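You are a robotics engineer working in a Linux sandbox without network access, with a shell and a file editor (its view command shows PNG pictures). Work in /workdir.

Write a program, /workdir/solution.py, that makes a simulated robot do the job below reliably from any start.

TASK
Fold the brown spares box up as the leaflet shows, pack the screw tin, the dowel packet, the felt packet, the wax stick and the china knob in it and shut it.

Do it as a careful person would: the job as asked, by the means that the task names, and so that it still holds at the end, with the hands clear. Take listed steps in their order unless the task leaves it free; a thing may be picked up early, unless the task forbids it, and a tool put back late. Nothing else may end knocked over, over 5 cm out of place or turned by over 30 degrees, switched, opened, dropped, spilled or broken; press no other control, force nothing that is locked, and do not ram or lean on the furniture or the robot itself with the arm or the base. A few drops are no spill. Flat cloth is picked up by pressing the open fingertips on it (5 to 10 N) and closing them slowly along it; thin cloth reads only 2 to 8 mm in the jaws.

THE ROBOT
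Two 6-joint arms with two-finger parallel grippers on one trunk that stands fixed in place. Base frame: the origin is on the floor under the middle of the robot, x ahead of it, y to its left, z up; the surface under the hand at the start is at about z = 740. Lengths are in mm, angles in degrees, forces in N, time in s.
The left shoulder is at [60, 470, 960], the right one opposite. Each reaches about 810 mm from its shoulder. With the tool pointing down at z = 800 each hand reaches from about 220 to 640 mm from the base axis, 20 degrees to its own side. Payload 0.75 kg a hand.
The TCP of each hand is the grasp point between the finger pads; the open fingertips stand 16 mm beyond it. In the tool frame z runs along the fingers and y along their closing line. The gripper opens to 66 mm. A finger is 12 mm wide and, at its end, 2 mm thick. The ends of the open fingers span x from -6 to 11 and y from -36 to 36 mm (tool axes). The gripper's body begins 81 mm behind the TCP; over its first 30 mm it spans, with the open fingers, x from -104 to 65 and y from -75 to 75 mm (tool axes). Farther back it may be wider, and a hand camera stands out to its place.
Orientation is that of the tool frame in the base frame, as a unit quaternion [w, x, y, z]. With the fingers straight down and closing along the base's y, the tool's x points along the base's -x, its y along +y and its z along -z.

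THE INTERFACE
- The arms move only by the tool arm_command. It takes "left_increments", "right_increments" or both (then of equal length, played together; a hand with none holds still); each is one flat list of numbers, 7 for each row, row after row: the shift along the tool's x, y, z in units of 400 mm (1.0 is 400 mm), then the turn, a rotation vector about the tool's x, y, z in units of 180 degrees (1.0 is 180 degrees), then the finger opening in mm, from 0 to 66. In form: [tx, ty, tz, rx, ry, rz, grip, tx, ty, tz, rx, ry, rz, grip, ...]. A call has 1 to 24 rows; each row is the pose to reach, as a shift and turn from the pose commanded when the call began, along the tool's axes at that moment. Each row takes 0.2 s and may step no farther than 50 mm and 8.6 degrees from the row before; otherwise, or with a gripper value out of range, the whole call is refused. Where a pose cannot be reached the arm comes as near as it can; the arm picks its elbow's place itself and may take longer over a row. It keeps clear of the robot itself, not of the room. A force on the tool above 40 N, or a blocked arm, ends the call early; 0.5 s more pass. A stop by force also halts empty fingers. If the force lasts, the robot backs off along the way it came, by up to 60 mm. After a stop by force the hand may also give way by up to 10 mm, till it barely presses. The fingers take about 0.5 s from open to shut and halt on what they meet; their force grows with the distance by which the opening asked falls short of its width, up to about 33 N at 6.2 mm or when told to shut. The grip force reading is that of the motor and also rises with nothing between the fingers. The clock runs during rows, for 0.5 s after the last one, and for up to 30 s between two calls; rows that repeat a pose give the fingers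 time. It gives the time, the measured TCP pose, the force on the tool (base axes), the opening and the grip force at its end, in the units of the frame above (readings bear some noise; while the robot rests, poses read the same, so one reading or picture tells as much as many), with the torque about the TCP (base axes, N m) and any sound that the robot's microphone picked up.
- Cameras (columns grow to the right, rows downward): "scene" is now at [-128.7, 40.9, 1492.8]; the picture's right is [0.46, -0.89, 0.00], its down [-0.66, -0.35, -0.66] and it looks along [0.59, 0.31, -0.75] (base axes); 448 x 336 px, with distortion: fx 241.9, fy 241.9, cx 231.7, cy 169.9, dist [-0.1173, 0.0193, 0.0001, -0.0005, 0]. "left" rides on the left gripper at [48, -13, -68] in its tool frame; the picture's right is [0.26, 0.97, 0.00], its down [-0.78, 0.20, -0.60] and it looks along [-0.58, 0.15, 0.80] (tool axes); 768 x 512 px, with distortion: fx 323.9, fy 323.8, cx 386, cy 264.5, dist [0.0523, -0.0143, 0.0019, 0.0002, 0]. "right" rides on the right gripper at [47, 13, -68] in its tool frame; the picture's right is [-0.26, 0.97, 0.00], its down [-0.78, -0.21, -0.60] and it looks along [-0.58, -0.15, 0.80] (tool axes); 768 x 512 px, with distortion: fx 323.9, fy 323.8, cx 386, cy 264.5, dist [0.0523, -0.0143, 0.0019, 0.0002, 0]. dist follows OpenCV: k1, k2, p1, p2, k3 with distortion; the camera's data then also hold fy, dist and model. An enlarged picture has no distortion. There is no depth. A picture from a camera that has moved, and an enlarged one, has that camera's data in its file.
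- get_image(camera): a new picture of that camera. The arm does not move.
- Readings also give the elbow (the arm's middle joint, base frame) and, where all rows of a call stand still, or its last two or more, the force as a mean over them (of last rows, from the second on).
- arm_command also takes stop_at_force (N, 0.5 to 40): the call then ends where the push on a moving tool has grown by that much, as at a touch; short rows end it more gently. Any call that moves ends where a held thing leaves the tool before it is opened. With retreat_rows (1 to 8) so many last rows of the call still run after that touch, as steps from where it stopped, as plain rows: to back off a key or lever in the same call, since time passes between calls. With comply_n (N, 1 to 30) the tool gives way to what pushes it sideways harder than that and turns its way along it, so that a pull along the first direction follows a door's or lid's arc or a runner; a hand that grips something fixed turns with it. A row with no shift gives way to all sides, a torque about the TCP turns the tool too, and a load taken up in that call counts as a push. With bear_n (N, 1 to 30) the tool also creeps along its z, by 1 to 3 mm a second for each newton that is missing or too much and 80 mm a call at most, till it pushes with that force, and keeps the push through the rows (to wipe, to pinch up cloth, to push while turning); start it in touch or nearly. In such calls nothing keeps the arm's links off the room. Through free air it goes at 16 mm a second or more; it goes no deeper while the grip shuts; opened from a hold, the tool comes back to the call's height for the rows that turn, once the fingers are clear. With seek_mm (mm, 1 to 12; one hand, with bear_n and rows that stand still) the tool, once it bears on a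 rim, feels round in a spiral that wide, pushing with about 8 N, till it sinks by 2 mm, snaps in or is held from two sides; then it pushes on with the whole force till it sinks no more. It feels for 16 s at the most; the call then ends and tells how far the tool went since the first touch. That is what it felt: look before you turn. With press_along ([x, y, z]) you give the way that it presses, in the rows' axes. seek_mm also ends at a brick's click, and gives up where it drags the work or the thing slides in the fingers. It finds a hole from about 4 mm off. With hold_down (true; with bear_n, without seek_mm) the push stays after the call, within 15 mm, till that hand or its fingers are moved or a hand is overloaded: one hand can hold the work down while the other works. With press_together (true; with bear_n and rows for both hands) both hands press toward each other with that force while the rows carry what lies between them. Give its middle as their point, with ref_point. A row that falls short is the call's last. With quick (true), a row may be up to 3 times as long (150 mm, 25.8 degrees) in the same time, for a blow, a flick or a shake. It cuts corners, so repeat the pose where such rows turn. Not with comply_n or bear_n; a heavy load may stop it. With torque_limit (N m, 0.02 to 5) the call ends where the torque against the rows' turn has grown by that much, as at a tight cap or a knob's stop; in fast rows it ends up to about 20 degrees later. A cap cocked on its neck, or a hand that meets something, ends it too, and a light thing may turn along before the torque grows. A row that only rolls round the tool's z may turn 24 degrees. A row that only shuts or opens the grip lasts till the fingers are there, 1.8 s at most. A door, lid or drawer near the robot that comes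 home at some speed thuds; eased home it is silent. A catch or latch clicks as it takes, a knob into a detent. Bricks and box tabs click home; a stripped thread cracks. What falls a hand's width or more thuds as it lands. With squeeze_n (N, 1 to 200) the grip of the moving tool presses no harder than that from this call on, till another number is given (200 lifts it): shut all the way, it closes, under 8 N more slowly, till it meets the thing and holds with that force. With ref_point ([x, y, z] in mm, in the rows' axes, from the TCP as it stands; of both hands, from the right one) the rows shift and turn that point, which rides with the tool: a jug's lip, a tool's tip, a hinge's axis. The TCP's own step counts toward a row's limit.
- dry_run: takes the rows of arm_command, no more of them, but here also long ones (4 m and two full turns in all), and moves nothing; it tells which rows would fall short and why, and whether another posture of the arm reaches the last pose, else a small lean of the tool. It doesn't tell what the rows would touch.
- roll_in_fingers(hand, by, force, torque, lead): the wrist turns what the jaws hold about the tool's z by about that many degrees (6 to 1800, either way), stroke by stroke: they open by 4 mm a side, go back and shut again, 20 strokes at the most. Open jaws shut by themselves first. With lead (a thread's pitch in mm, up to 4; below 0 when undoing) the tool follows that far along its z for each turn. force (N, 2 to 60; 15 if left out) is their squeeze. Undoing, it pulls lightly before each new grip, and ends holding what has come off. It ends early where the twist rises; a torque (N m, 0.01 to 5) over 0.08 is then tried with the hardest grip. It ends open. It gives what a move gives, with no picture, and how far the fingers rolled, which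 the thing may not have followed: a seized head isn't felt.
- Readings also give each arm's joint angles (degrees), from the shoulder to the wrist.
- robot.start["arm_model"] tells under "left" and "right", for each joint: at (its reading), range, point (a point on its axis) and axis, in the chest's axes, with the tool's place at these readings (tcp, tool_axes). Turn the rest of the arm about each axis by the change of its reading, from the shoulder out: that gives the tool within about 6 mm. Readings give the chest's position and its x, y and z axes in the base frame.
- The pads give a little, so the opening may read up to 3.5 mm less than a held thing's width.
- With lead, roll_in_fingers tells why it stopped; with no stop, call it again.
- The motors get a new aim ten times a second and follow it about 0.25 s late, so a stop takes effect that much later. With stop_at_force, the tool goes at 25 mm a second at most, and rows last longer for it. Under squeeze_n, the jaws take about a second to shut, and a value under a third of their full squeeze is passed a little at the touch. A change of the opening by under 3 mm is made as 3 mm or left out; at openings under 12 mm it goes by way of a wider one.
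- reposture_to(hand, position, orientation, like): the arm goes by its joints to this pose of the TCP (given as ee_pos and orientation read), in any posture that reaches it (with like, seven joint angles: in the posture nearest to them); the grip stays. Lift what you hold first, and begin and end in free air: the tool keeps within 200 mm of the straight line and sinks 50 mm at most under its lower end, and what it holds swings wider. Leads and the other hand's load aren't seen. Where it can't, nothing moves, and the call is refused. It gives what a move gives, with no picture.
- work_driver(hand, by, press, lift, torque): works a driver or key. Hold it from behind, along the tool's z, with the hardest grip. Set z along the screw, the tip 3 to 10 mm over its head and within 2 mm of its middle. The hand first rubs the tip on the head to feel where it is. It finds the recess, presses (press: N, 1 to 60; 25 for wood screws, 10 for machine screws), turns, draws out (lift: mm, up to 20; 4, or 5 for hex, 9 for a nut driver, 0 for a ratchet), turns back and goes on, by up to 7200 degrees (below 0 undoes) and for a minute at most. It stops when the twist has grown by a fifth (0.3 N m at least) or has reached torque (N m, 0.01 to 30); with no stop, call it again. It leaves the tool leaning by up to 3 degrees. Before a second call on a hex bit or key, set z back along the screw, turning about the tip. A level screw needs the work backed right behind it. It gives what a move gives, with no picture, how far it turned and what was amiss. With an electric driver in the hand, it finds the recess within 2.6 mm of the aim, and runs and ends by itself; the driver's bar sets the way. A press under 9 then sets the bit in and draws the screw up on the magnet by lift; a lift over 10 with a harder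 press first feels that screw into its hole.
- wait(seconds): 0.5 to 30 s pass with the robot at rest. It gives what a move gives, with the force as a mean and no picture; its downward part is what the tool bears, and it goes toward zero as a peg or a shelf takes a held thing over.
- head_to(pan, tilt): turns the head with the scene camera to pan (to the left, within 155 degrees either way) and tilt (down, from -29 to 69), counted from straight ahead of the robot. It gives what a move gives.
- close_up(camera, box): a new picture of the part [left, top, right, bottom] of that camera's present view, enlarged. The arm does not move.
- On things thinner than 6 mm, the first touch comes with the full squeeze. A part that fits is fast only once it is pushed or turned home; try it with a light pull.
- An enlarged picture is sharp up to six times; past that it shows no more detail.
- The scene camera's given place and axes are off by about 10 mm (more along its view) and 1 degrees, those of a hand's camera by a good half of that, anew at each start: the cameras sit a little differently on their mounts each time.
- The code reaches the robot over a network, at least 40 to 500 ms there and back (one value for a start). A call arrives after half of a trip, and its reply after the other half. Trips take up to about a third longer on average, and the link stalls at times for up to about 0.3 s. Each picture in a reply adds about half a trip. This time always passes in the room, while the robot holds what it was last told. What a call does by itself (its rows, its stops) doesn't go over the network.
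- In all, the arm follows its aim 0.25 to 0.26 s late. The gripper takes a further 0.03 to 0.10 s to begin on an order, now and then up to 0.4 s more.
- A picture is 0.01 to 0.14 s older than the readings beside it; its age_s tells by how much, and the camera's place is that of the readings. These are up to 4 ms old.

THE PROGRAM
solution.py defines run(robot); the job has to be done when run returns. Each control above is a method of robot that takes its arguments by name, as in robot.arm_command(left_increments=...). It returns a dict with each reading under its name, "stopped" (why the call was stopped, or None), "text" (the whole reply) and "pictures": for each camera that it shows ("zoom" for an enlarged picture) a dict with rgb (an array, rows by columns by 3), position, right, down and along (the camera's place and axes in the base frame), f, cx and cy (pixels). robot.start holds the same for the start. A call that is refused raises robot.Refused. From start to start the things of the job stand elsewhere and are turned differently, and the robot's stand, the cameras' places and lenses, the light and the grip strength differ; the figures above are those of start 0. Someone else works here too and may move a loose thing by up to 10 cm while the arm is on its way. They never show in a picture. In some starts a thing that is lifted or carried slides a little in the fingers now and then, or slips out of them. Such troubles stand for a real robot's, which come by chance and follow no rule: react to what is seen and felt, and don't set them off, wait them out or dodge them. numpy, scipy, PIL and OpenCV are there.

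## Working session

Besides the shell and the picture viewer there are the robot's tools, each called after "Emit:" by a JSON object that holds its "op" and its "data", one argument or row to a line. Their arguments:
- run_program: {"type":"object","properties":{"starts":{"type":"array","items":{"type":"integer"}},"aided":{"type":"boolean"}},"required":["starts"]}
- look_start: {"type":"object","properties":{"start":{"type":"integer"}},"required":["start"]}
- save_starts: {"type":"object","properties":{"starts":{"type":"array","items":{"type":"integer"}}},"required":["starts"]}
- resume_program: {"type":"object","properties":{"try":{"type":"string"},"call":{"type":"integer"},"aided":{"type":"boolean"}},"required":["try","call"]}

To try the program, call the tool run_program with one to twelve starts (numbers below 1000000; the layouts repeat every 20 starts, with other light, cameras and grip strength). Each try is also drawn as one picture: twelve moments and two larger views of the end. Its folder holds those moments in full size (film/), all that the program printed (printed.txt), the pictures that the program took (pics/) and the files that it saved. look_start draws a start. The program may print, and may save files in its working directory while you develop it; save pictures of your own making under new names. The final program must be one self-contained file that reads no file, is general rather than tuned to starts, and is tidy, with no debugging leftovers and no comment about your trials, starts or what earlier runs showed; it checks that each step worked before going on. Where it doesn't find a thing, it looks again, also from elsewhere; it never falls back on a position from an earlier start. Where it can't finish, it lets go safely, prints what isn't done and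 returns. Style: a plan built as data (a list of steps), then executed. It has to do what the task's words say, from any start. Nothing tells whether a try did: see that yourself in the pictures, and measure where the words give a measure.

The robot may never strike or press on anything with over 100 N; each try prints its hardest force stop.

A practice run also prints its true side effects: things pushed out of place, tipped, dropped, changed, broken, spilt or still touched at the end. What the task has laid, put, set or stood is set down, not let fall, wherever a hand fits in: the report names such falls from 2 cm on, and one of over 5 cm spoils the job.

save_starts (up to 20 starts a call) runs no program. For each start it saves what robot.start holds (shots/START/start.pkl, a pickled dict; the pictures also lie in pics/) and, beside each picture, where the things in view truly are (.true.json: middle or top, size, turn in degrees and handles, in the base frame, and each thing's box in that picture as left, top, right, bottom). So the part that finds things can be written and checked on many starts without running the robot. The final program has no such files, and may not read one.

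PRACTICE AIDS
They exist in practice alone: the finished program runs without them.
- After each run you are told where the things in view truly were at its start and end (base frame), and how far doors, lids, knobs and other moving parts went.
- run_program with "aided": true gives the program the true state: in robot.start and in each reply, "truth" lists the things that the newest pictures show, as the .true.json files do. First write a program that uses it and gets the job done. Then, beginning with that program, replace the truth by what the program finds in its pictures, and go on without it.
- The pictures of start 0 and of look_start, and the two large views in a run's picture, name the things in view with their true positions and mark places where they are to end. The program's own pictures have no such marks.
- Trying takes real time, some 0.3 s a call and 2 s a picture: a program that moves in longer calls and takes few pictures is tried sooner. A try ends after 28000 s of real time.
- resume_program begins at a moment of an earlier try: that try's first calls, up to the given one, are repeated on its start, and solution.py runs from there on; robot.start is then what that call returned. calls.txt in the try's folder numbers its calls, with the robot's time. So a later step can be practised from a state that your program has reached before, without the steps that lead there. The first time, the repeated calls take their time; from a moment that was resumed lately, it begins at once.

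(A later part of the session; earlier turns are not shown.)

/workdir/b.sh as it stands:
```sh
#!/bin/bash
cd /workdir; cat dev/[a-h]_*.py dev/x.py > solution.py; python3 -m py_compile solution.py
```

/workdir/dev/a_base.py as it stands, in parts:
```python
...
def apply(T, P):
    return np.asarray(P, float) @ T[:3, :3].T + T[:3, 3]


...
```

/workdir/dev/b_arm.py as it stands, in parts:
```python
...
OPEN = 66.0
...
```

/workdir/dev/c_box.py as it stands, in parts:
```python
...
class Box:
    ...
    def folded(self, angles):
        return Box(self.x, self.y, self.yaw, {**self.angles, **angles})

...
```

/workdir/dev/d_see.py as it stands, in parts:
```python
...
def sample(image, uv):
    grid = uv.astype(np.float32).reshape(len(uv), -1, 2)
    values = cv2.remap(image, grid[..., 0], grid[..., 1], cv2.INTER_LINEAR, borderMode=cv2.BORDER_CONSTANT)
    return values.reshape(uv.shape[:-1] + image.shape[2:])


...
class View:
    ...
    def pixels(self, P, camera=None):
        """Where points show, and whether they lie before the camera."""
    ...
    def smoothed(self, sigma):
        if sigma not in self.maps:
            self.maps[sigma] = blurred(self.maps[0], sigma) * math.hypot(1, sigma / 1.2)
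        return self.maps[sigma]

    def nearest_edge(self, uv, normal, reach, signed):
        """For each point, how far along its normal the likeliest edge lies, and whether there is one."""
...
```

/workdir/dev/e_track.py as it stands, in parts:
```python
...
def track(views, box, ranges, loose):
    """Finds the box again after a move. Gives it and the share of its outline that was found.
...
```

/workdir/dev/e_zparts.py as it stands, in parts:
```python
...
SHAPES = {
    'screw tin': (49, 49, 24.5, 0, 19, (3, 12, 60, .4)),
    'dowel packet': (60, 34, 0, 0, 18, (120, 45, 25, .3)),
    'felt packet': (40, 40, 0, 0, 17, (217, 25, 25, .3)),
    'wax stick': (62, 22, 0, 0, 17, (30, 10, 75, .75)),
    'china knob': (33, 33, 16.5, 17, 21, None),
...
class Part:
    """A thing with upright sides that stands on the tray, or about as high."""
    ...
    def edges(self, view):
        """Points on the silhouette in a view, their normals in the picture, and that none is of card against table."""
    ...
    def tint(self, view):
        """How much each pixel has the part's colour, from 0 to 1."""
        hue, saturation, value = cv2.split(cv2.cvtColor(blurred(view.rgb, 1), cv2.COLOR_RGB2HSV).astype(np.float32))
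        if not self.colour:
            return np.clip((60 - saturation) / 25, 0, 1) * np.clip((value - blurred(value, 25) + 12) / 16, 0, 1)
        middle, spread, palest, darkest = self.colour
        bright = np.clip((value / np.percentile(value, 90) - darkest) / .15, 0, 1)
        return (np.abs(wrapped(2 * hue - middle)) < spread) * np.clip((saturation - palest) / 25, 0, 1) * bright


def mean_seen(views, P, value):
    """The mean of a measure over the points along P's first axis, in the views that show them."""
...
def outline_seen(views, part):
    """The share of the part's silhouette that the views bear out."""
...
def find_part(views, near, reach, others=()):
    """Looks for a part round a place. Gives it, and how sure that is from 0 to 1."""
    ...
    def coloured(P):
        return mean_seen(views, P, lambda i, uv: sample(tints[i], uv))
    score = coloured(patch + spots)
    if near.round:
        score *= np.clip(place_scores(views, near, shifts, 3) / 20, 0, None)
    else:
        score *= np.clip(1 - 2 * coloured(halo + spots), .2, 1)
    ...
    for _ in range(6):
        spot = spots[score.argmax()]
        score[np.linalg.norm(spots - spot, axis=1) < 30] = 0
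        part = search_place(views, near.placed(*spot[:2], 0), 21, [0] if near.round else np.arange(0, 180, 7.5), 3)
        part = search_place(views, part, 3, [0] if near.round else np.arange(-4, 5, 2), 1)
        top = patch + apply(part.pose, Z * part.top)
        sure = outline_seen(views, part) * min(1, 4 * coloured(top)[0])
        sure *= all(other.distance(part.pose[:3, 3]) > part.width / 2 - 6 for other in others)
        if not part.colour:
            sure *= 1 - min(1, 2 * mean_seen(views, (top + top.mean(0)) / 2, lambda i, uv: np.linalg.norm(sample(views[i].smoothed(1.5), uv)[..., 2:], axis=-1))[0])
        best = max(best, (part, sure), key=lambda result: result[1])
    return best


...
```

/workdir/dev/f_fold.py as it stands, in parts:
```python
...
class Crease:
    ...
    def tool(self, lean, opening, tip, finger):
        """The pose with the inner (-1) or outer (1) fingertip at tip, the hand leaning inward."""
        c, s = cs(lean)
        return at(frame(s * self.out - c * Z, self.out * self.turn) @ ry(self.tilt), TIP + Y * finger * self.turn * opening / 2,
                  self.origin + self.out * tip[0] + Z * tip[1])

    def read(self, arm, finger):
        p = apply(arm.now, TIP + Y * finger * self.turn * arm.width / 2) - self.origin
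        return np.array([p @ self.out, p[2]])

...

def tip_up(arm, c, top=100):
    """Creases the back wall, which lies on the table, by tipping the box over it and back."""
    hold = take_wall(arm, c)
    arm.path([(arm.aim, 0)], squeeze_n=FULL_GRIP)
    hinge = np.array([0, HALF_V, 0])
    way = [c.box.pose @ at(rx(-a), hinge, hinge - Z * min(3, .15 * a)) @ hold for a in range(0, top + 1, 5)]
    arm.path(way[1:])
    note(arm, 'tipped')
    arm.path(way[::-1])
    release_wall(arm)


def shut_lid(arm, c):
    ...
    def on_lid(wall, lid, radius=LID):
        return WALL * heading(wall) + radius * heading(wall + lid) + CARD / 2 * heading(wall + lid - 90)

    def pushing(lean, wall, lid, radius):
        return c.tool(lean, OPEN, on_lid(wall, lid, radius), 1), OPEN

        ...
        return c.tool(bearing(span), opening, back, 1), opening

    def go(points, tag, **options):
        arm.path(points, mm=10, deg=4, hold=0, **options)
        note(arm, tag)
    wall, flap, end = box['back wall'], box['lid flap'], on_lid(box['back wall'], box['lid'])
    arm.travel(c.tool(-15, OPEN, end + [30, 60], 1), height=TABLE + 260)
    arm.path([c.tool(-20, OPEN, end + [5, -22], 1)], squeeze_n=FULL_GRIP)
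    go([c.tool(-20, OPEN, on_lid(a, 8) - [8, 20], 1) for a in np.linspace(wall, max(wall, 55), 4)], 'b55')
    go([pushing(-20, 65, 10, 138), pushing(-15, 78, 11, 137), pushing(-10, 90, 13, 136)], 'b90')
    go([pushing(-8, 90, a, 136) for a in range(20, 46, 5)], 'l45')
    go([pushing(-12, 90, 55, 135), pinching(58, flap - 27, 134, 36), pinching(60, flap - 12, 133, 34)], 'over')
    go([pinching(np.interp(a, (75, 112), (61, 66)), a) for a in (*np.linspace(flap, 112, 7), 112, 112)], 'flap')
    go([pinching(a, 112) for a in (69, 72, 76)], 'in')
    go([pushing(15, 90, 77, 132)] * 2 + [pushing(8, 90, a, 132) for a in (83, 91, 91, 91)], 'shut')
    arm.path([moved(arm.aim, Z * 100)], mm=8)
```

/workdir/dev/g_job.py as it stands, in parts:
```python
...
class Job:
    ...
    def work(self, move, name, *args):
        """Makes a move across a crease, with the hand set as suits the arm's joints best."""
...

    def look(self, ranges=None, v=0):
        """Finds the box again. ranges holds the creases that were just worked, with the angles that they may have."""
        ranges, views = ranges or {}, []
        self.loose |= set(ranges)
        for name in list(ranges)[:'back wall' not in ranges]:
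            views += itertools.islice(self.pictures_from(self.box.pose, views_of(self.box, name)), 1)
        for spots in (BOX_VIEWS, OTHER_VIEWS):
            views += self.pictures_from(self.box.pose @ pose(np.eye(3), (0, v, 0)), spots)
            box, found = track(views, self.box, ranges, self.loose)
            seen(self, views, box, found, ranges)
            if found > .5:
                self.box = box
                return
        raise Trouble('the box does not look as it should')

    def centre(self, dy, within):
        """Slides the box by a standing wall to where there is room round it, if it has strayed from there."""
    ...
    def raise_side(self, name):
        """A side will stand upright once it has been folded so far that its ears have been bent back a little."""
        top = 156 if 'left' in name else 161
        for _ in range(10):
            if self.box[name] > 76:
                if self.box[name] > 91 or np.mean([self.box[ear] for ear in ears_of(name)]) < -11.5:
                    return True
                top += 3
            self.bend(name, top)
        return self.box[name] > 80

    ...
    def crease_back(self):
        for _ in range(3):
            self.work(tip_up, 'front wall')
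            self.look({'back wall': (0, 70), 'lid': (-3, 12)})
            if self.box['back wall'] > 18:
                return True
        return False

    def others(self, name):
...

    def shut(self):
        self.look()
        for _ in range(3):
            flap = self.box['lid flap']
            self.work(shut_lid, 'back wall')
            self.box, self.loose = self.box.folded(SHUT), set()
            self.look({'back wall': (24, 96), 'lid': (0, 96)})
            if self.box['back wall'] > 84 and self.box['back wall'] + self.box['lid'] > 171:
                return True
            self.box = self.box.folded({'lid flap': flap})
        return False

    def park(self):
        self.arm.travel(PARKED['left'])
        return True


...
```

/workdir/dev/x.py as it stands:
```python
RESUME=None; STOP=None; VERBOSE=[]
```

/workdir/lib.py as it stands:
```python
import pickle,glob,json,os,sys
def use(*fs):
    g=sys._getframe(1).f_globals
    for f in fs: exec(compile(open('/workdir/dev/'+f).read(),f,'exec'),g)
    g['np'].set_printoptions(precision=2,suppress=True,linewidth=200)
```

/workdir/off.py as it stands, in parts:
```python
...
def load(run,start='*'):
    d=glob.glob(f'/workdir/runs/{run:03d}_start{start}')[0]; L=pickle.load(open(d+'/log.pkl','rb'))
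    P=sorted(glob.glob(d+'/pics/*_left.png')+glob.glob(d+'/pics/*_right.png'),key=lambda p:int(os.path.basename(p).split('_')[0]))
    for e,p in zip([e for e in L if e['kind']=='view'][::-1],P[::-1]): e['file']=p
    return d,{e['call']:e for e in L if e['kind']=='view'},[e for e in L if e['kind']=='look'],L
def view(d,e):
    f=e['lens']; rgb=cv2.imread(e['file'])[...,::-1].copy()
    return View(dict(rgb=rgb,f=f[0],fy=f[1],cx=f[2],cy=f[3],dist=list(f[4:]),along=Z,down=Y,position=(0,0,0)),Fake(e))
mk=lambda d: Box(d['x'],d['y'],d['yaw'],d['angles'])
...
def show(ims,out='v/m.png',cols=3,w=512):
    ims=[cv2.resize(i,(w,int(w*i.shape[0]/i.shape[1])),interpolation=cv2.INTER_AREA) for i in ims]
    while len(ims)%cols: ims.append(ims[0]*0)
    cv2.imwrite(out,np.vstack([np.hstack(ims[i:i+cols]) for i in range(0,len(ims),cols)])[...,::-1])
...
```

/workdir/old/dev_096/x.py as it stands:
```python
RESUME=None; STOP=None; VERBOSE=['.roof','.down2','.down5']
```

```bash
cd /workdir; cat > t29.py <<'E'
from off import *
for s in (22,24,25,29,30,31,32,33):
    d,V,K,L=load(97,s); out=''
    st={e['i']:e['calls'] for e in L if e['kind']=='step'}
    for e in V.values():
        if e['call']>st[11]:
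            t=e['truth'].get('wall top')
            if t: out+=' %d:%.0f'%(max(i for i in st if st[i]<=e['call']),t['now'])
    seq=[]; 
    for w in out.split():
        if not seq or seq[-1]!=w: seq.append(w)
    print(s,' '.join(seq))
E
python3 t29.py; tail -42 runs/097_start29/calls.txt | cut -c1-220
```

```text
22 11:80 12:92 13:92 14:92 15:92 16:89 17:89 18:89 19:89 20:89 21:89 22:89 23:89 24:89
24 11:81 12:95 13:95 14:95 15:95 16:88 17:88 18:88 19:88 20:88 21:88 22:88 23:88 24:88
25 11:80 12:94 13:94 14:94 15:95 16:88 17:88 18:88 19:88 20:88 21:88 22:88 23:88 24:88
29 11:81 12:95 13:95 14:95 15:95 16:87 17:87 18:87 19:87 20:87 21:87 22:87 23:87 24:87
30 11:80 12:92 13:94 14:94 15:95 16:81 17:81 18:81 19:81 20:81 21:81 22:81 23:81 24:81
31 11:81 12:95 13:95 14:95 15:95 16:86 17:86 18:86 19:86 20:86 21:86 22:86 23:86 24:86
32 11:81 12:95 13:95 14:95 15:95 16:79 17:79 18:79 19:79 20:79 21:79 22:79 23:79 24:79 24:80
33 11:82 12:95 13:95 14:95 15:95 16:88 17:88 18:88 19:88 20:88 21:88 22:88 23:88 24:88
1866 2674.2 s reposture_to
1867 2675.3 s wait
1868 2675.3 s get_image
1869 2676.5 s wait
1870 2678.4 s reposture_to
1871 2679.4 s wait
1872 2679.5 s get_image
1873 2680.7 s wait
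1874 2683.8 s reposture_to
1875 2684.9 s wait
1876 2684.9 s get_image
1877 2686.1 s wait
1878 2687.9 s reposture_to
1879 2688.9 s wait
1880 2689.0 s get_image
1881 2690.2 s wait
1882 2692.9 s reposture_to
1883 2693.9 s wait
1884 2693.9 s get_image
1885 2695.2 s wait
1886 2696.8 s arm_command
1887 2699.5 s reposture_to
1888 2700.8 s arm_command
1889 2702.4 s arm_command
1890 2705.7 s arm_command
1891 2709.3 s arm_command
1892 2712.3 s arm_command
1893 2713.4 s arm_command
1894 2717.2 s arm_command
1895 2718.4 s reposture_to
1896 2719.5 s wait
1897 2719.5 s get_image
1898 2720.7 s wait
1899 2722.5 s reposture_to
1900 2723.6 s wait
1901 2723.6 s get_image
1902 2724.8 s wait
1903 2727.5 s reposture_to
1904 2728.5 s wait
1905 2728.6 s get_image
1906 2729.8 s wait
1907 2734.1 s reposture_to
```

View /workdir/runs/097_start29/film.png

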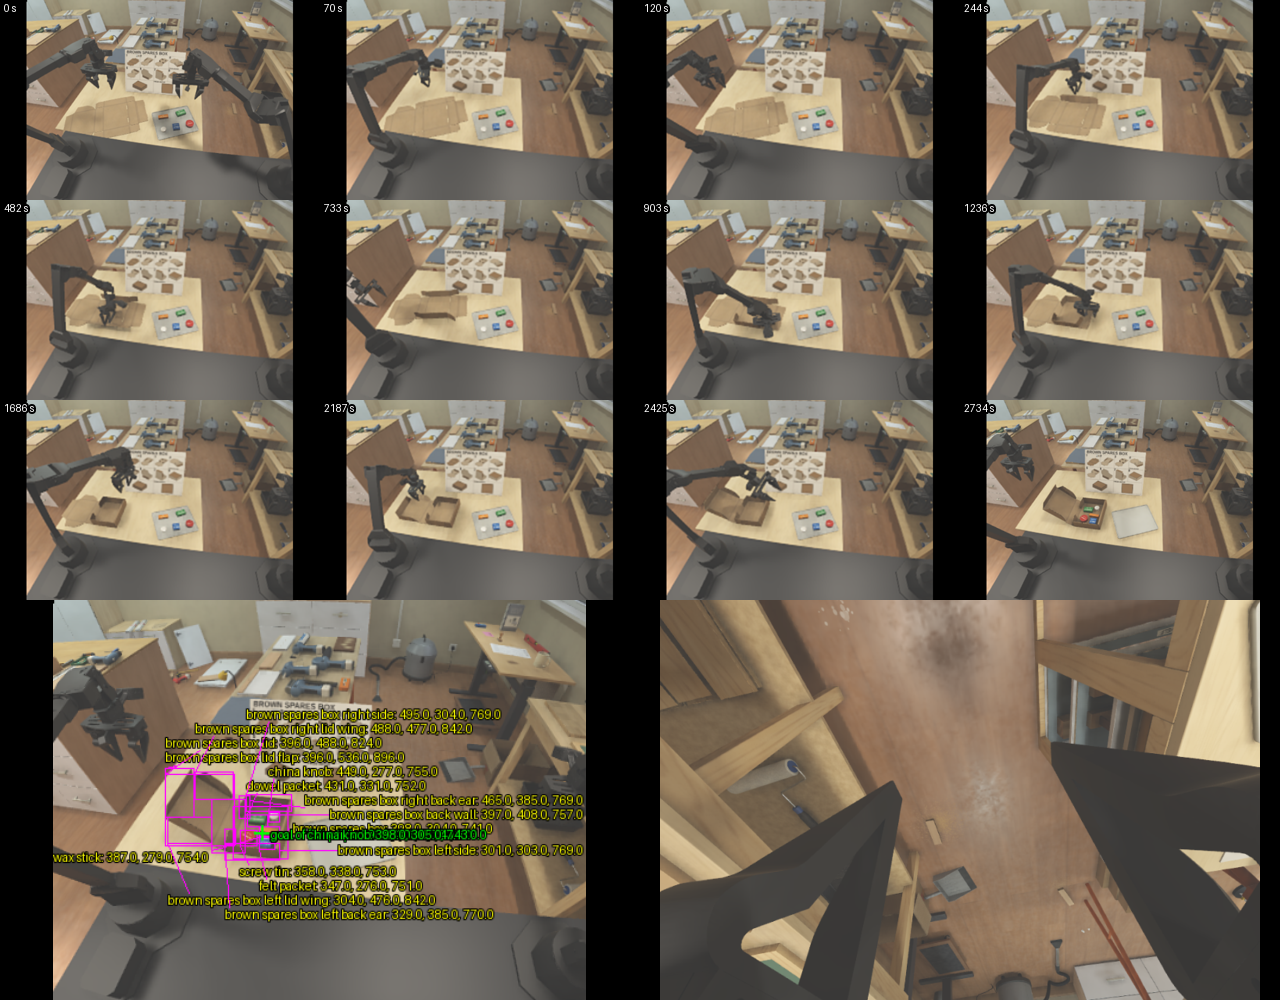

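```bash
cd /workdir; python3 - <<'E'
p='dev/f_fold.py'; s=open(p).read()
old=s[s.index("    go([c.tool(-20, OPEN, on_lid(a, 8) - [8, 20], 1)"):s.index("    go([pushing(-12, 90, 55, 135)")]
new='''    for a in np.linspace(wall, max(wall, 48), 3):
        go([c.tool(-20, OPEN, on_lid(a, 8) - [8, 18], 1)], '.a%.0f' % a)
    for lean, w, l in ((-20, 57, 14), (-20, 63, 21), (-18, 69, 27), (-15, 75, 32), (-12, 81, 37), (-10, 87, 41), (-8, 91, 45)):
        go([pushing(lean, w, l, 137)], '.w%d/%d' % (w, l))
'''
s=s.replace(old,new).replace("def tip_up(arm, c, top=100)","def tip_up(arm, c, top=95)")
open(p,'w').write(s)
p='dev/g_job.py'; s=open(p).read()
s=s.replace('''    def look(self, ranges=None, v=0):
        """Finds the box again. ranges holds the creases that were just worked, with the angles that they may have."""
''','''    def look(self, ranges=None, v=0, hoped=None):
        """Finds the box again. ranges holds the creases that were just worked, with the angles that they may have.

        hoped holds angles that may have changed all at once; the pictures decide between them and the old ones.
        """
''')
s=s.replace('''            box, found = track(views, self.box, ranges, self.loose)
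''','''            guesses = [self.box] + ([self.box.folded(hoped)] if hoped else [])
            box, found = max((track(views, guess, ranges, self.loose) for guess in guesses), key=lambda result: result[1])
''')
old=s[s.index("    def shut(self):"):s.index("    def park(self):")]
new='''    def shut(self):
        self.look()
        for _ in range(4):
            self.work(shut_lid, 'back wall')
            self.loose = set()
            self.look({'back wall': (15, 96), 'lid': (0, 96)}, hoped=SHUT)
            if self.box['back wall'] > 84 and self.box['back wall'] + self.box['lid'] > 171:
                return True
            self.centre(20, 25)
        return False

'''
s=s.replace(old,new)
s=s.replace('''            if self.box['back wall'] > 18:
                return True
''','''            if self.box['back wall'] > 18:
                self.work(press_roll, 'front wall')
                return True
''')
s=s.replace("top = 156 if 'left' in name else 161","top = 153 if 'left' in name else 163").replace("< -11.5:","< -10:").replace("top += 3","top += 2")
open(p,'w').write(s)
E
cat > t30.py <<'E'
from off import *
SHUT = {'back wall': 90, 'lid': 90, 'lid flap': 88, 'left lid wing': 90, 'right lid wing': 90}
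for s in (22,24,25,29,30,31,32,33):
    d,V,K,L=load(97,s); k=K[-1]; vs=[view(d,V[c]) for c in k['calls']]; b=mk(K[-2]['est']); out=''
    for g in (b,b.folded(SHUT)):
        e,q=track(vs,g,{'back wall': (15, 96), 'lid': (0, 96)},set()); out+=' | q%.2f bw%.0f ld%.0f'%(q,e['back wall'],e['lid'])
    print(s,out)
E
python3 t30.py; echo "RESUME=('097_start30',24); STOP=None; VERBOSE=['.a','.w','over','flap','in','shut']" > dev/x.py; ./b.sh
```

```text
22  | q0.67 bw89 ld87 | q0.73 bw87 ld88
24  | q0.69 bw89 ld90 | q0.73 bw87 ld87
25  | q0.71 bw88 ld90 | q0.74 bw88 ld87
29  | q0.88 bw33 ld9 | q0.61 bw88 ld89
30  | q0.85 bw35 ld12 | q0.59 bw89 ld88
31  | q0.75 bw87 ld91 | q0.76 bw87 ld88
32  | q0.72 bw88 ld87 | q0.74 bw88 ld87
33  | q0.73 bw88 ld91 | q0.75 bw87 ld87
```

Emit:
{"op": "resume_program", "data": {
  "try": "097_start30",
  "call": 1596,
  "aided": true
}}

```text
start 30: the program ran to its end; ended at 2448 s after 45 calls; force stops 0; side effects: none; picture: runs/098_start30/film.png
truly, at the start (base frame, mm): brown spares box middle [448.0, 405.0, 741.0], turned -8.0 degrees; screw tin middle [403.0, -66.0, 753.0], turned 92.0 degrees; brown spares box inside top [448.0, 407.0, 743.0], turned -8.0 degrees; dowel packet middle [495.0, -38.0, 753.0], turned 98.0 degrees; felt packet middle [403.0, 19.0, 752.0], turned 84.0 degrees; wax stick middle [491.0, 78.0, 752.0], turned 87.0 degrees; china knob middle [398.0, 97.0, 756.0], turned 92.0 degrees; flat grey tray middle [447.0, 18.0, 745.0], turned 92.0 degrees; brown spares box front wall middle [432.0, 297.0, 741.0], turned to -0.0 degrees (shut 90.0, open 0.0); brown spares box left side middle [325.0, 423.0, 741.0], turned to 0.0 degrees (shut 90.0, open 0.0); brown spares box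 wall top middle [427.0, 266.0, 741.0], turned to -0.0 degrees (shut 90.0, open 0.0); brown spares box left front ear middle [309.0, 317.0, 741.0], turned to -0.0 degrees (shut 90.0, open 0.0); brown spares box inner wall middle [423.0, 236.0, 741.0], turned to -0.0 degrees (shut 90.0, open 0.0); brown spares box back wall middle [464.0, 513.0, 741.0], turned to -0.0 degrees (shut 90.0, open 0.0); brown spares box right side middle [571.0, 387.0, 741.0], turned to 0.0 degrees (shut 90.0, open 0.0); brown spares box left back ear middle [341.0, 530.0, 741.0], turned to 0.0 degrees (shut 90.0, open 0.0)
truly, at the end (base frame, mm): brown spares box lid middle [441.0, 424.0, 795.0], turned to 93.4 degrees (shut 90.0, open 0.0); brown spares box left lid wing middle [349.0, 422.0, 773.0], turned to 89.3 degrees (shut 90.0, open 0.0); brown spares box back wall middle [441.0, 500.0, 769.0], turned to 87.9 degrees (shut 90.0, open 0.0); brown spares box left side middle [344.0, 418.0, 769.0], turned to 89.5 degrees (shut 90.0, open 0.0); brown spares box wall top middle [441.0, 339.0, 797.0], turned to 81.1 degrees (shut 90.0, open 0.0); brown spares box lid flap middle [441.0, 347.0, 770.0], turned to 86.5 degrees (shut 90.0, open 0.0); brown spares box inner wall middle [441.0, 343.0, 770.0], turned to 98.1 degrees (shut 90.0, open 0.0); brown spares box right lid wing middle [533.0, 421.0, 773.0], turned to 90.4 degrees (shut 90.0, open 0.0); brown spares box front wall middle [441.0, 336.0, 769.0], turned to 89.6 degrees (shut 90.0, open 0.0); brown spares box right side middle [538.0, 417.0, 769.0], turned to 89.5 degrees (shut 90.0, open 0.0)
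truly, parts that move: brown spares box front wall turns from 90 (shut) to 0 (open) degrees: -0 at the start, -1 to 106.6 on the way, 89.6 at the end; brown spares box left side turns from 90 (shut) to 0 (open) degrees: 0 at the start, 0 to 154.6 on the way, 89.5 at the end; brown spares box wall top turns from 90 (shut) to 0 (open) degrees: -0 at the start, -0 to 153.5 on the way, 81.1 at the end; brown spares box left front ear turns from 90 (shut) to 0 (open) degrees: -0 at the start, -58.3 to 150.3 on the way, 89.6 at the end; brown spares box inner wall turns from 90 (shut) to 0 (open) degrees: -0 at the start, -2.3 to 109.4 on the way, 98.1 at the end; brown spares box back wall turns from 90 (shut) to 0 (open) degrees: -0 at the start, -5.7 to 87.9 on the way, 87.9 at the end; brown spares box right side turns from 90 (shut) to 0 (open) degrees: 0 at the start, 0 to 150.6 on the way, 89.5 at the end; brown spares box left back ear turns from 90 (shut) to 0 (open) degrees: 0 at the start, -58.3 to 136.9 on the way, 89.5 at the end

24@1596 >| .a22 w66 F5 y430 () .a35 w66 F5 y429 (bw=24 ld=21) .a48 w66 F4 y416 (bw=28 ld=23) .w57/14 w66 F3 y418 (lbe=86 rbe=86 bw=50 ld=20) .w63/21 w66 F4 y417 (bw=57 ld=24) .w69/27 w66 F4 y417 (bw=66) .w75/32 w66 F4 y417 (bw=75) .w81/37 w66 F4 y417 (rbe=89 bw=85) .w87/41 w66 F3 y417 (bw=91 ld=31) .w91/45 w66 F2 y414 (ld=40) over w49 F2 y410 (ld=56 lf=92) flap w33 F3 y422 (bw=85 ld=71 lf=114) in w34 F3 y425 (ld=79) shut w66 F3 y425 (ld=93 lf=87) >bw=88 ld=90 ERR lbe:79/90 lf:72/86| 
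25@1640 
26@1641
```

```bash
cd /workdir; echo "RESUME=('097_start29',24); STOP=None; VERBOSE=['.a','.w','over','flap','in','shut']" > dev/x.py; ./b.sh
```

```text
(no output)
```

Emit:
{"op": "resume_program", "data": {
  "try": "097_start29",
  "call": 1873,
  "aided": true
}}

```text
start 29: the program ran to its end; ended at 2747 s after 45 calls; force stops 0; side effects: none; picture: runs/099_start29/film.png
truly, at the start (base frame, mm): brown spares box middle [380.0, 404.0, 741.0], turned 23.0 degrees; screw tin middle [378.0, -69.0, 753.0], turned 113.0 degrees; brown spares box inside top [379.0, 405.0, 743.0], turned 23.0 degrees; dowel packet middle [453.0, -11.0, 753.0], turned 119.0 degrees; felt packet middle [347.0, 10.0, 752.0], turned 105.0 degrees; wax stick middle [408.0, 96.0, 752.0], turned 108.0 degrees; china knob middle [314.0, 81.0, 756.0], turned 113.0 degrees; flat grey tray middle [388.0, 25.0, 745.0], turned 113.0 degrees; brown spares box left side middle [266.0, 355.0, 741.0], turned to 0.0 degrees (shut 90.0, open 0.0); brown spares box left front ear middle [308.0, 256.0, 741.0], turned to -0.0 degrees (shut 90.0, open 0.0); brown spares box front wall middle [423.0, 303.0, 741.0], turned to -0.0 degrees (shut 90.0, open 0.0); brown spares box wall top middle [435.0, 275.0, 741.0], turned to -0.0 degrees (shut 90.0, open 0.0); brown spares box left back ear middle [223.0, 454.0, 741.0], turned to 0.0 degrees (shut 90.0, open 0.0); brown spares box back wall middle [337.0, 504.0, 741.0], turned to -0.0 degrees (shut 90.0, open 0.0); brown spares box inner wall middle [447.0, 247.0, 741.0], turned to -0.0 degrees (shut 90.0, open 0.0); brown spares box right side middle [494.0, 452.0, 741.0], turned to -0.0 degrees (shut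 90.0, open 0.0)
truly, at the end (base frame, mm): brown spares box lid middle [394.0, 430.0, 796.0], turned to 92.5 degrees (shut 90.0, open 0.0); brown spares box back wall middle [393.0, 506.0, 769.0], turned to 88.2 degrees (shut 90.0, open 0.0); brown spares box left lid wing middle [301.0, 427.0, 774.0], turned to 88.1 degrees (shut 90.0, open 0.0); brown spares box left side middle [297.0, 423.0, 769.0], turned to 89.4 degrees (shut 90.0, open 0.0); brown spares box wall top middle [394.0, 345.0, 797.0], turned to 87.9 degrees (shut 90.0, open 0.0); brown spares box right lid wing middle [486.0, 428.0, 774.0], turned to 90.1 degrees (shut 90.0, open 0.0); brown spares box right side middle [491.0, 424.0, 769.0], turned to 89.4 degrees (shut 90.0, open 0.0); brown spares box lid flap middle [394.0, 353.0, 771.0], turned to 87.4 degrees (shut 90.0, open 0.0); brown spares box front wall middle [394.0, 342.0, 769.0], turned to 89.5 degrees (shut 90.0, open 0.0)
truly, parts that move: brown spares box left side turns from 90 (shut) to 0 (open) degrees: 0 at the start, 0 to 156.1 on the way, 89.4 at the end; brown spares box left front ear turns from 90 (shut) to 0 (open) degrees: -0 at the start, -63 to 153.3 on the way, 89.6 at the end; brown spares box front wall turns from 90 (shut) to 0 (open) degrees: -0 at the start, -0.9 to 112.3 on the way, 89.5 at the end; brown spares box wall top turns from 90 (shut) to 0 (open) degrees: -0 at the start, -0.3 to 149.1 on the way, 87.9 at the end; brown spares box left back ear turns from 90 (shut) to 0 (open) degrees: 0 at the start, -63 to 142.5 on the way, 89.5 at the end; brown spares box back wall turns from 90 (shut) to 0 (open) degrees: -0 at the start, -9.8 to 90.4 on the way, 88.2 at the end; brown spares box inner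 wall turns from 90 (shut) to 0 (open) degrees: -0 at the start, -2.6 to 109.4 on the way, 91.3 at the end; brown spares box right side turns from 90 (shut) to 0 (open) degrees: -0 at the start, -0 to 151.1 on the way, 89.4 at the end

24@1873 >| .a24 w66 F5 y421 () .a36 w66 F4 y421 (bw=28 ld=18) .a48 w66 F4 y421 (lbe=85 bw=42) .w57/14 w66 F5 y421 (rbe=87 bw=54) .w63/21 w66 F5 y421 (bw=64) .w69/27 w66 F4 y421 (lbe=88 bw=72 ld=22) .w75/32 w66 F3 y421 (bw=82) .w81/37 w66 F2 y421 (bw=90) .w87/41 w66 F3 y414 (ld=33) .w91/45 w66 F3 y413 (ld=43) over w50 F2 y409 (ld=56 lf=76) flap w36 F3 y419 (bw=85 ld=71 lf=104) in w36 F3 y422 (ld=80) shut w63 F4 y422 (bw=88 ld=92 lf=88) >bw=87 ld=87 lf=88 ERR ld:87/92| 
25@1917 
26@1918
```

```bash
cd /workdir; cat > t31.py <<'E'
from off import *
ims=[]
for run,s in ((97,30),(97,29),(96,8)):
    d,V,K,L=load(run,s); P=[e for e in L if e['kind']=='part' and e['est'][1]=='china knob']; e=P[1]
    G=[e for e in L if e['kind']=='step'][-1]['gauge']; t=e['true']; c=apply(G,t['centre']); p=Part(*e['est'][1:]); row=[]
    vs=[view(d,V[cc]) for cc in e['calls']]
    print(s,'sure %.2f'%e['sure'],'err %.1f'%math.dist(c[:2],(p.x,p.y)),[round(float(outline_seen([v],p)),2) for v in vs], 'all %.2f'%outline_seen(vs,p))
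    for v in vs:
        im=cv2.resize(v.rgb,None,fx=3,fy=3,interpolation=cv2.INTER_CUBIC); Pp,n,b=p.edges(v); uv=v.pixels(Pp); f=v.nearest_edge(uv,n,2.5,b)[1]
        for q,ok in zip(uv,f): cv2.circle(im,tuple(int(a*3+1) for a in q),2,(0,200,0) if ok else (255,0,0),-1)
        u=(uv.mean(0)*3).astype(int); im=np.pad(im,((300,300),(300,300),(0,0)))[u[1]+170:u[1]+430,u[0]+170:u[0]+430]
        if im.shape[:2]==(260,260): row.append(im)
    ims+=(row+[row[0]*0]*6)[:6]
show(ims,cols=6,w=220)
E
python3 t31.py
```

```text
30 sure 0.53 err 2.1 [1.0, 1.0, 1.0, 1.0] all 1.00
29 sure 0.62 err 0.7 [1.0, 1.0, 1.0, 1.0, 1.0] all 1.00
8 sure 0.72 err 2.0 [0.62, 0.63, 0.71, 0.58, 1.0] all 0.73
```

View /workdir/v/m.png

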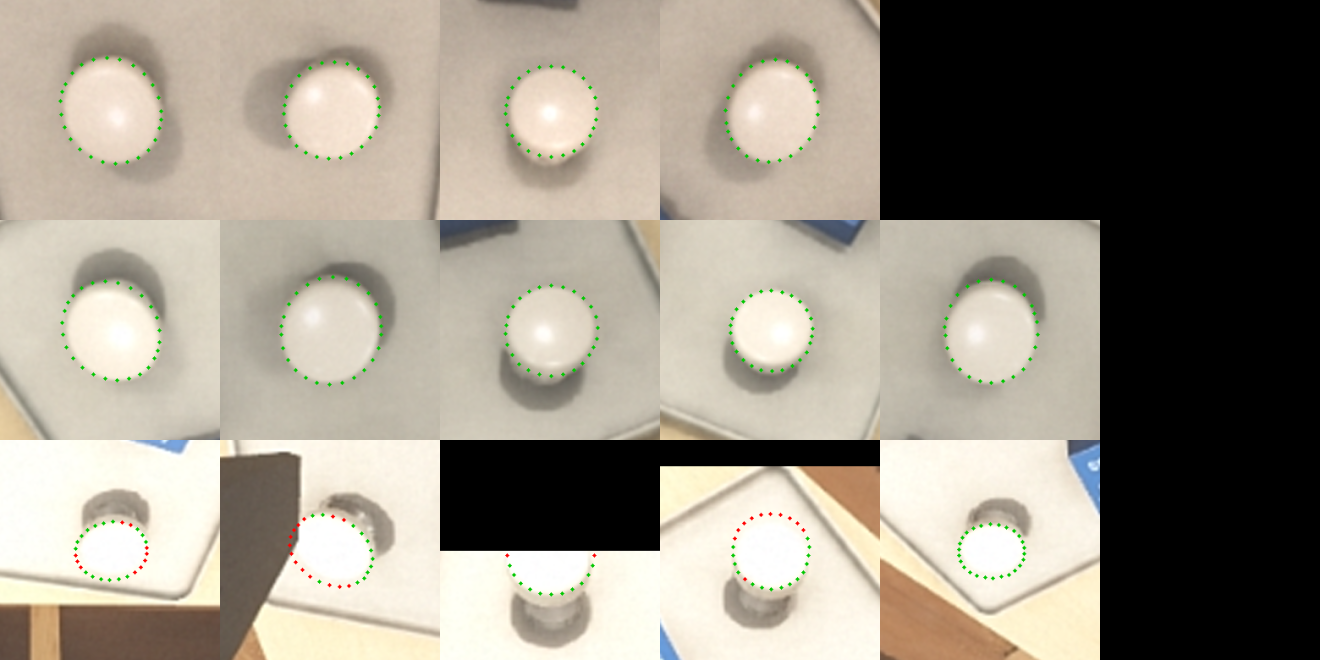

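```bash
cd /workdir; python3 - <<'E'
p='dev/e_zparts.py'; s=open(p).read()
old=s[s.index("        if not part.colour:\n            sure *="):s.index("        best = max(best, (part, sure)")]
new='''        if not part.colour:
            sure *= np.clip(1.4 - 2 * mean_seen(views, (top + top.mean(0)) / 2, marked)[0], 0, 1)
'''
s=s.replace(old,new)
s=s.replace('''        return mean_seen(views, P, lambda i, uv: sample(tints[i], uv))
''','''        return mean_seen(views, P, lambda i, uv: sample(tints[i], uv))

    def marked(i, uv):
        return np.linalg.norm(sample(views[i].smoothed(1.5), uv)[..., 2:], axis=-1)
''').replace("np.clip((60 - saturation) / 25","np.clip((70 - saturation) / 25")
open(p,'w').write(s)
E
cat > t32.py <<'E'
from off import *
import sys
runs=[r for r in sorted(glob.glob('/workdir/runs/*/log.pkl')) if int(r.split('/')[-2][:3]) in (85,91,96,97)]
for r in runs[int(sys.argv[1])::2]:
    n,s=r.split('/')[-2].split('_start'); d,V,K,L=load(int(n),s); P=[e for e in L if e['kind']=='part']
    if not P: continue
    G=[e for e in L if e['kind']=='step'][-1]['gauge']; box=[e for e in L if e['kind']=='step'][-1]['job']['box']; walls=Part('walls',*box[1:4]); out=''
    for e in [e for e in P if e['est'][1]=='china knob' and len(e['calls'])>1]:
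        vs=[view(d,V[c]) for c in e['calls']]; same=[Part(*f['est'][1:]) for f in P if f['calls']==e['calls'] and f['est'][1]!='china knob' and f['sure']>.55]
        tray=[p for p in same if p.name=='tray']; near=Part('china knob',*((tray[0].x,tray[0].y) if tray else e['est'][2:4]))
        f,q=find_part(vs,near,240 if tray else 45,same+[walls]); t=e['true']; err=math.dist(apply(G,t['centre'])[:2],(f.x,f.y)) if t else -1
        out+=' | %.2f%s'%(q,'' if 0<=err<5 else ' ERR%.0f'%err)
        if tray: out+=' f%.2f'%find_part(vs,near,240,same+[walls,Part('screw tin',f.x,f.y)])[1]
    print(n,s,out,flush=True)
E
(python3 t32.py 0 > v/a.txt &  python3 t32.py 1 > v/b.txt; wait); cat v/a.txt v/b.txt
```

```text
085 3  | 0.94 f0.45 | 0.98 f0.47 | 0.95 f0.42 | 0.95 f0.39 | 1.00
091 16  | 1.00 f0.46 | 0.99 f0.51 | 1.00
096 18  | 1.00 f0.41 | 0.88 f0.50 | 1.00
096 8  | 0.67 f0.42 | 0.73 f0.32 | 0.87 f0.31 | 1.00
097 24  | 0.80 f0.44 | 0.91 f0.46 | 1.00
097 29  | 0.98 f0.47 | 1.00 f0.38 | 1.00 f0.47 | 1.00
097 31  | 1.00 f0.51 | 0.99 f0.42 | 1.00
097 33  | 0.90 f0.37 | 1.00 f0.49 | 1.00
091 0  | 0.95 f0.44 | 1.00 f0.50 | 1.00
096 17  | 0.97 f0.41 | 0.99 f0.44 | 1.00
096 6  | 0.71 f0.40 | 0.94 f0.62 | 0.91 f0.40 | 1.00
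097 22  | 0.99 f0.46 | 0.97 f0.53 | 1.00
097 25  | 1.00 f0.49 | 1.00 f0.50 | 1.00
097 30  | 0.88 f0.44 | 0.93 f0.44 | 1.00 f0.44 | 1.00 | 1.00
097 32  | 1.00 f0.38 | 1.00 f0.45 | 1.00
```

```bash
cd /workdir; cat > t33.py <<'E'
from off import *
runs=[r for r in sorted(glob.glob('/workdir/runs/*/log.pkl')) if int(r.split('/')[-2][:3]) in (91,96,97)]
for r in runs:
    n,s=r.split('/')[-2].split('_start'); L=pickle.load(open(r,'rb')); last={}; out=''; step=0
    for e in L:
        if e['kind']=='step': step=e['i']
        if e['kind']!='view': continue
        T=e['truth']
        for k in list(SHAPES)[:5]+['flat grey tray']:
            if k in T:
                c=np.array(T[k]['centre'][:2])
                if k in last and np.linalg.norm(c-last[k])>6 and (c[1]<220 and step not in (18,19,20,21,22,23) or step in(18,19,20,21,22,23) and np.linalg.norm(c-last[k])<45): out+=' %s@%d:%s'%(k[:4],step,(c-last[k]).round())
                last[k]=c
    print(n,s,out)
E
python3 t33.py; grep -l "held thing" runs/09[1-9]*/printed.txt; python3 - <<'E'
import pickle,numpy as np
L=pickle.load(open('/workdir/runs/097_start30/log.pkl','rb')); step=0; last=None
for e in L:
    if e['kind']=='step': step=e['i']
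    if e['kind']=='view' and step>=17 and 'flat grey tray' in e['truth']:
        c=(e['truth']['flat grey tray']['centre'],e['truth']['flat grey tray'].get('yaw'))
        if c!=last: print(step,e['call'],c); last=c
E
```

```text
091 0 
091 16 
091 18 
091 7 
096 17 
096 18 
096 6  wax @22:[-16.   3.]
096 8  wax @22:[-19.   2.]
097 22 
097 24 
097 25  wax @22:[-18.   4.]
097 29  scre@20:[-6. -1.] wax @22:[-19.   3.]
097 30  wax @20:[-6.  1.] flat@21:[-6.  1.] wax @22:[-15.   4.] flat@23:[18. -1.]
097 31 
097 32  wax @22:[-17.   4.]
097 33 
17 1389 ([447.0, 18.0, 745.0], 92.0)
18 1414 ([385.0, 156.0, 745.0], 92.0)
20 1475 ([380.0, 157.0, 745.0], 91.0)
21 1498 ([374.0, 158.0, 745.0], 91.0)
22 1521 ([369.0, 157.0, 745.0], 92.0)
23 1566 ([429.0, 17.0, 745.0], 92.0)
23 1587 ([447.0, 16.0, 745.0], 92.0)
```

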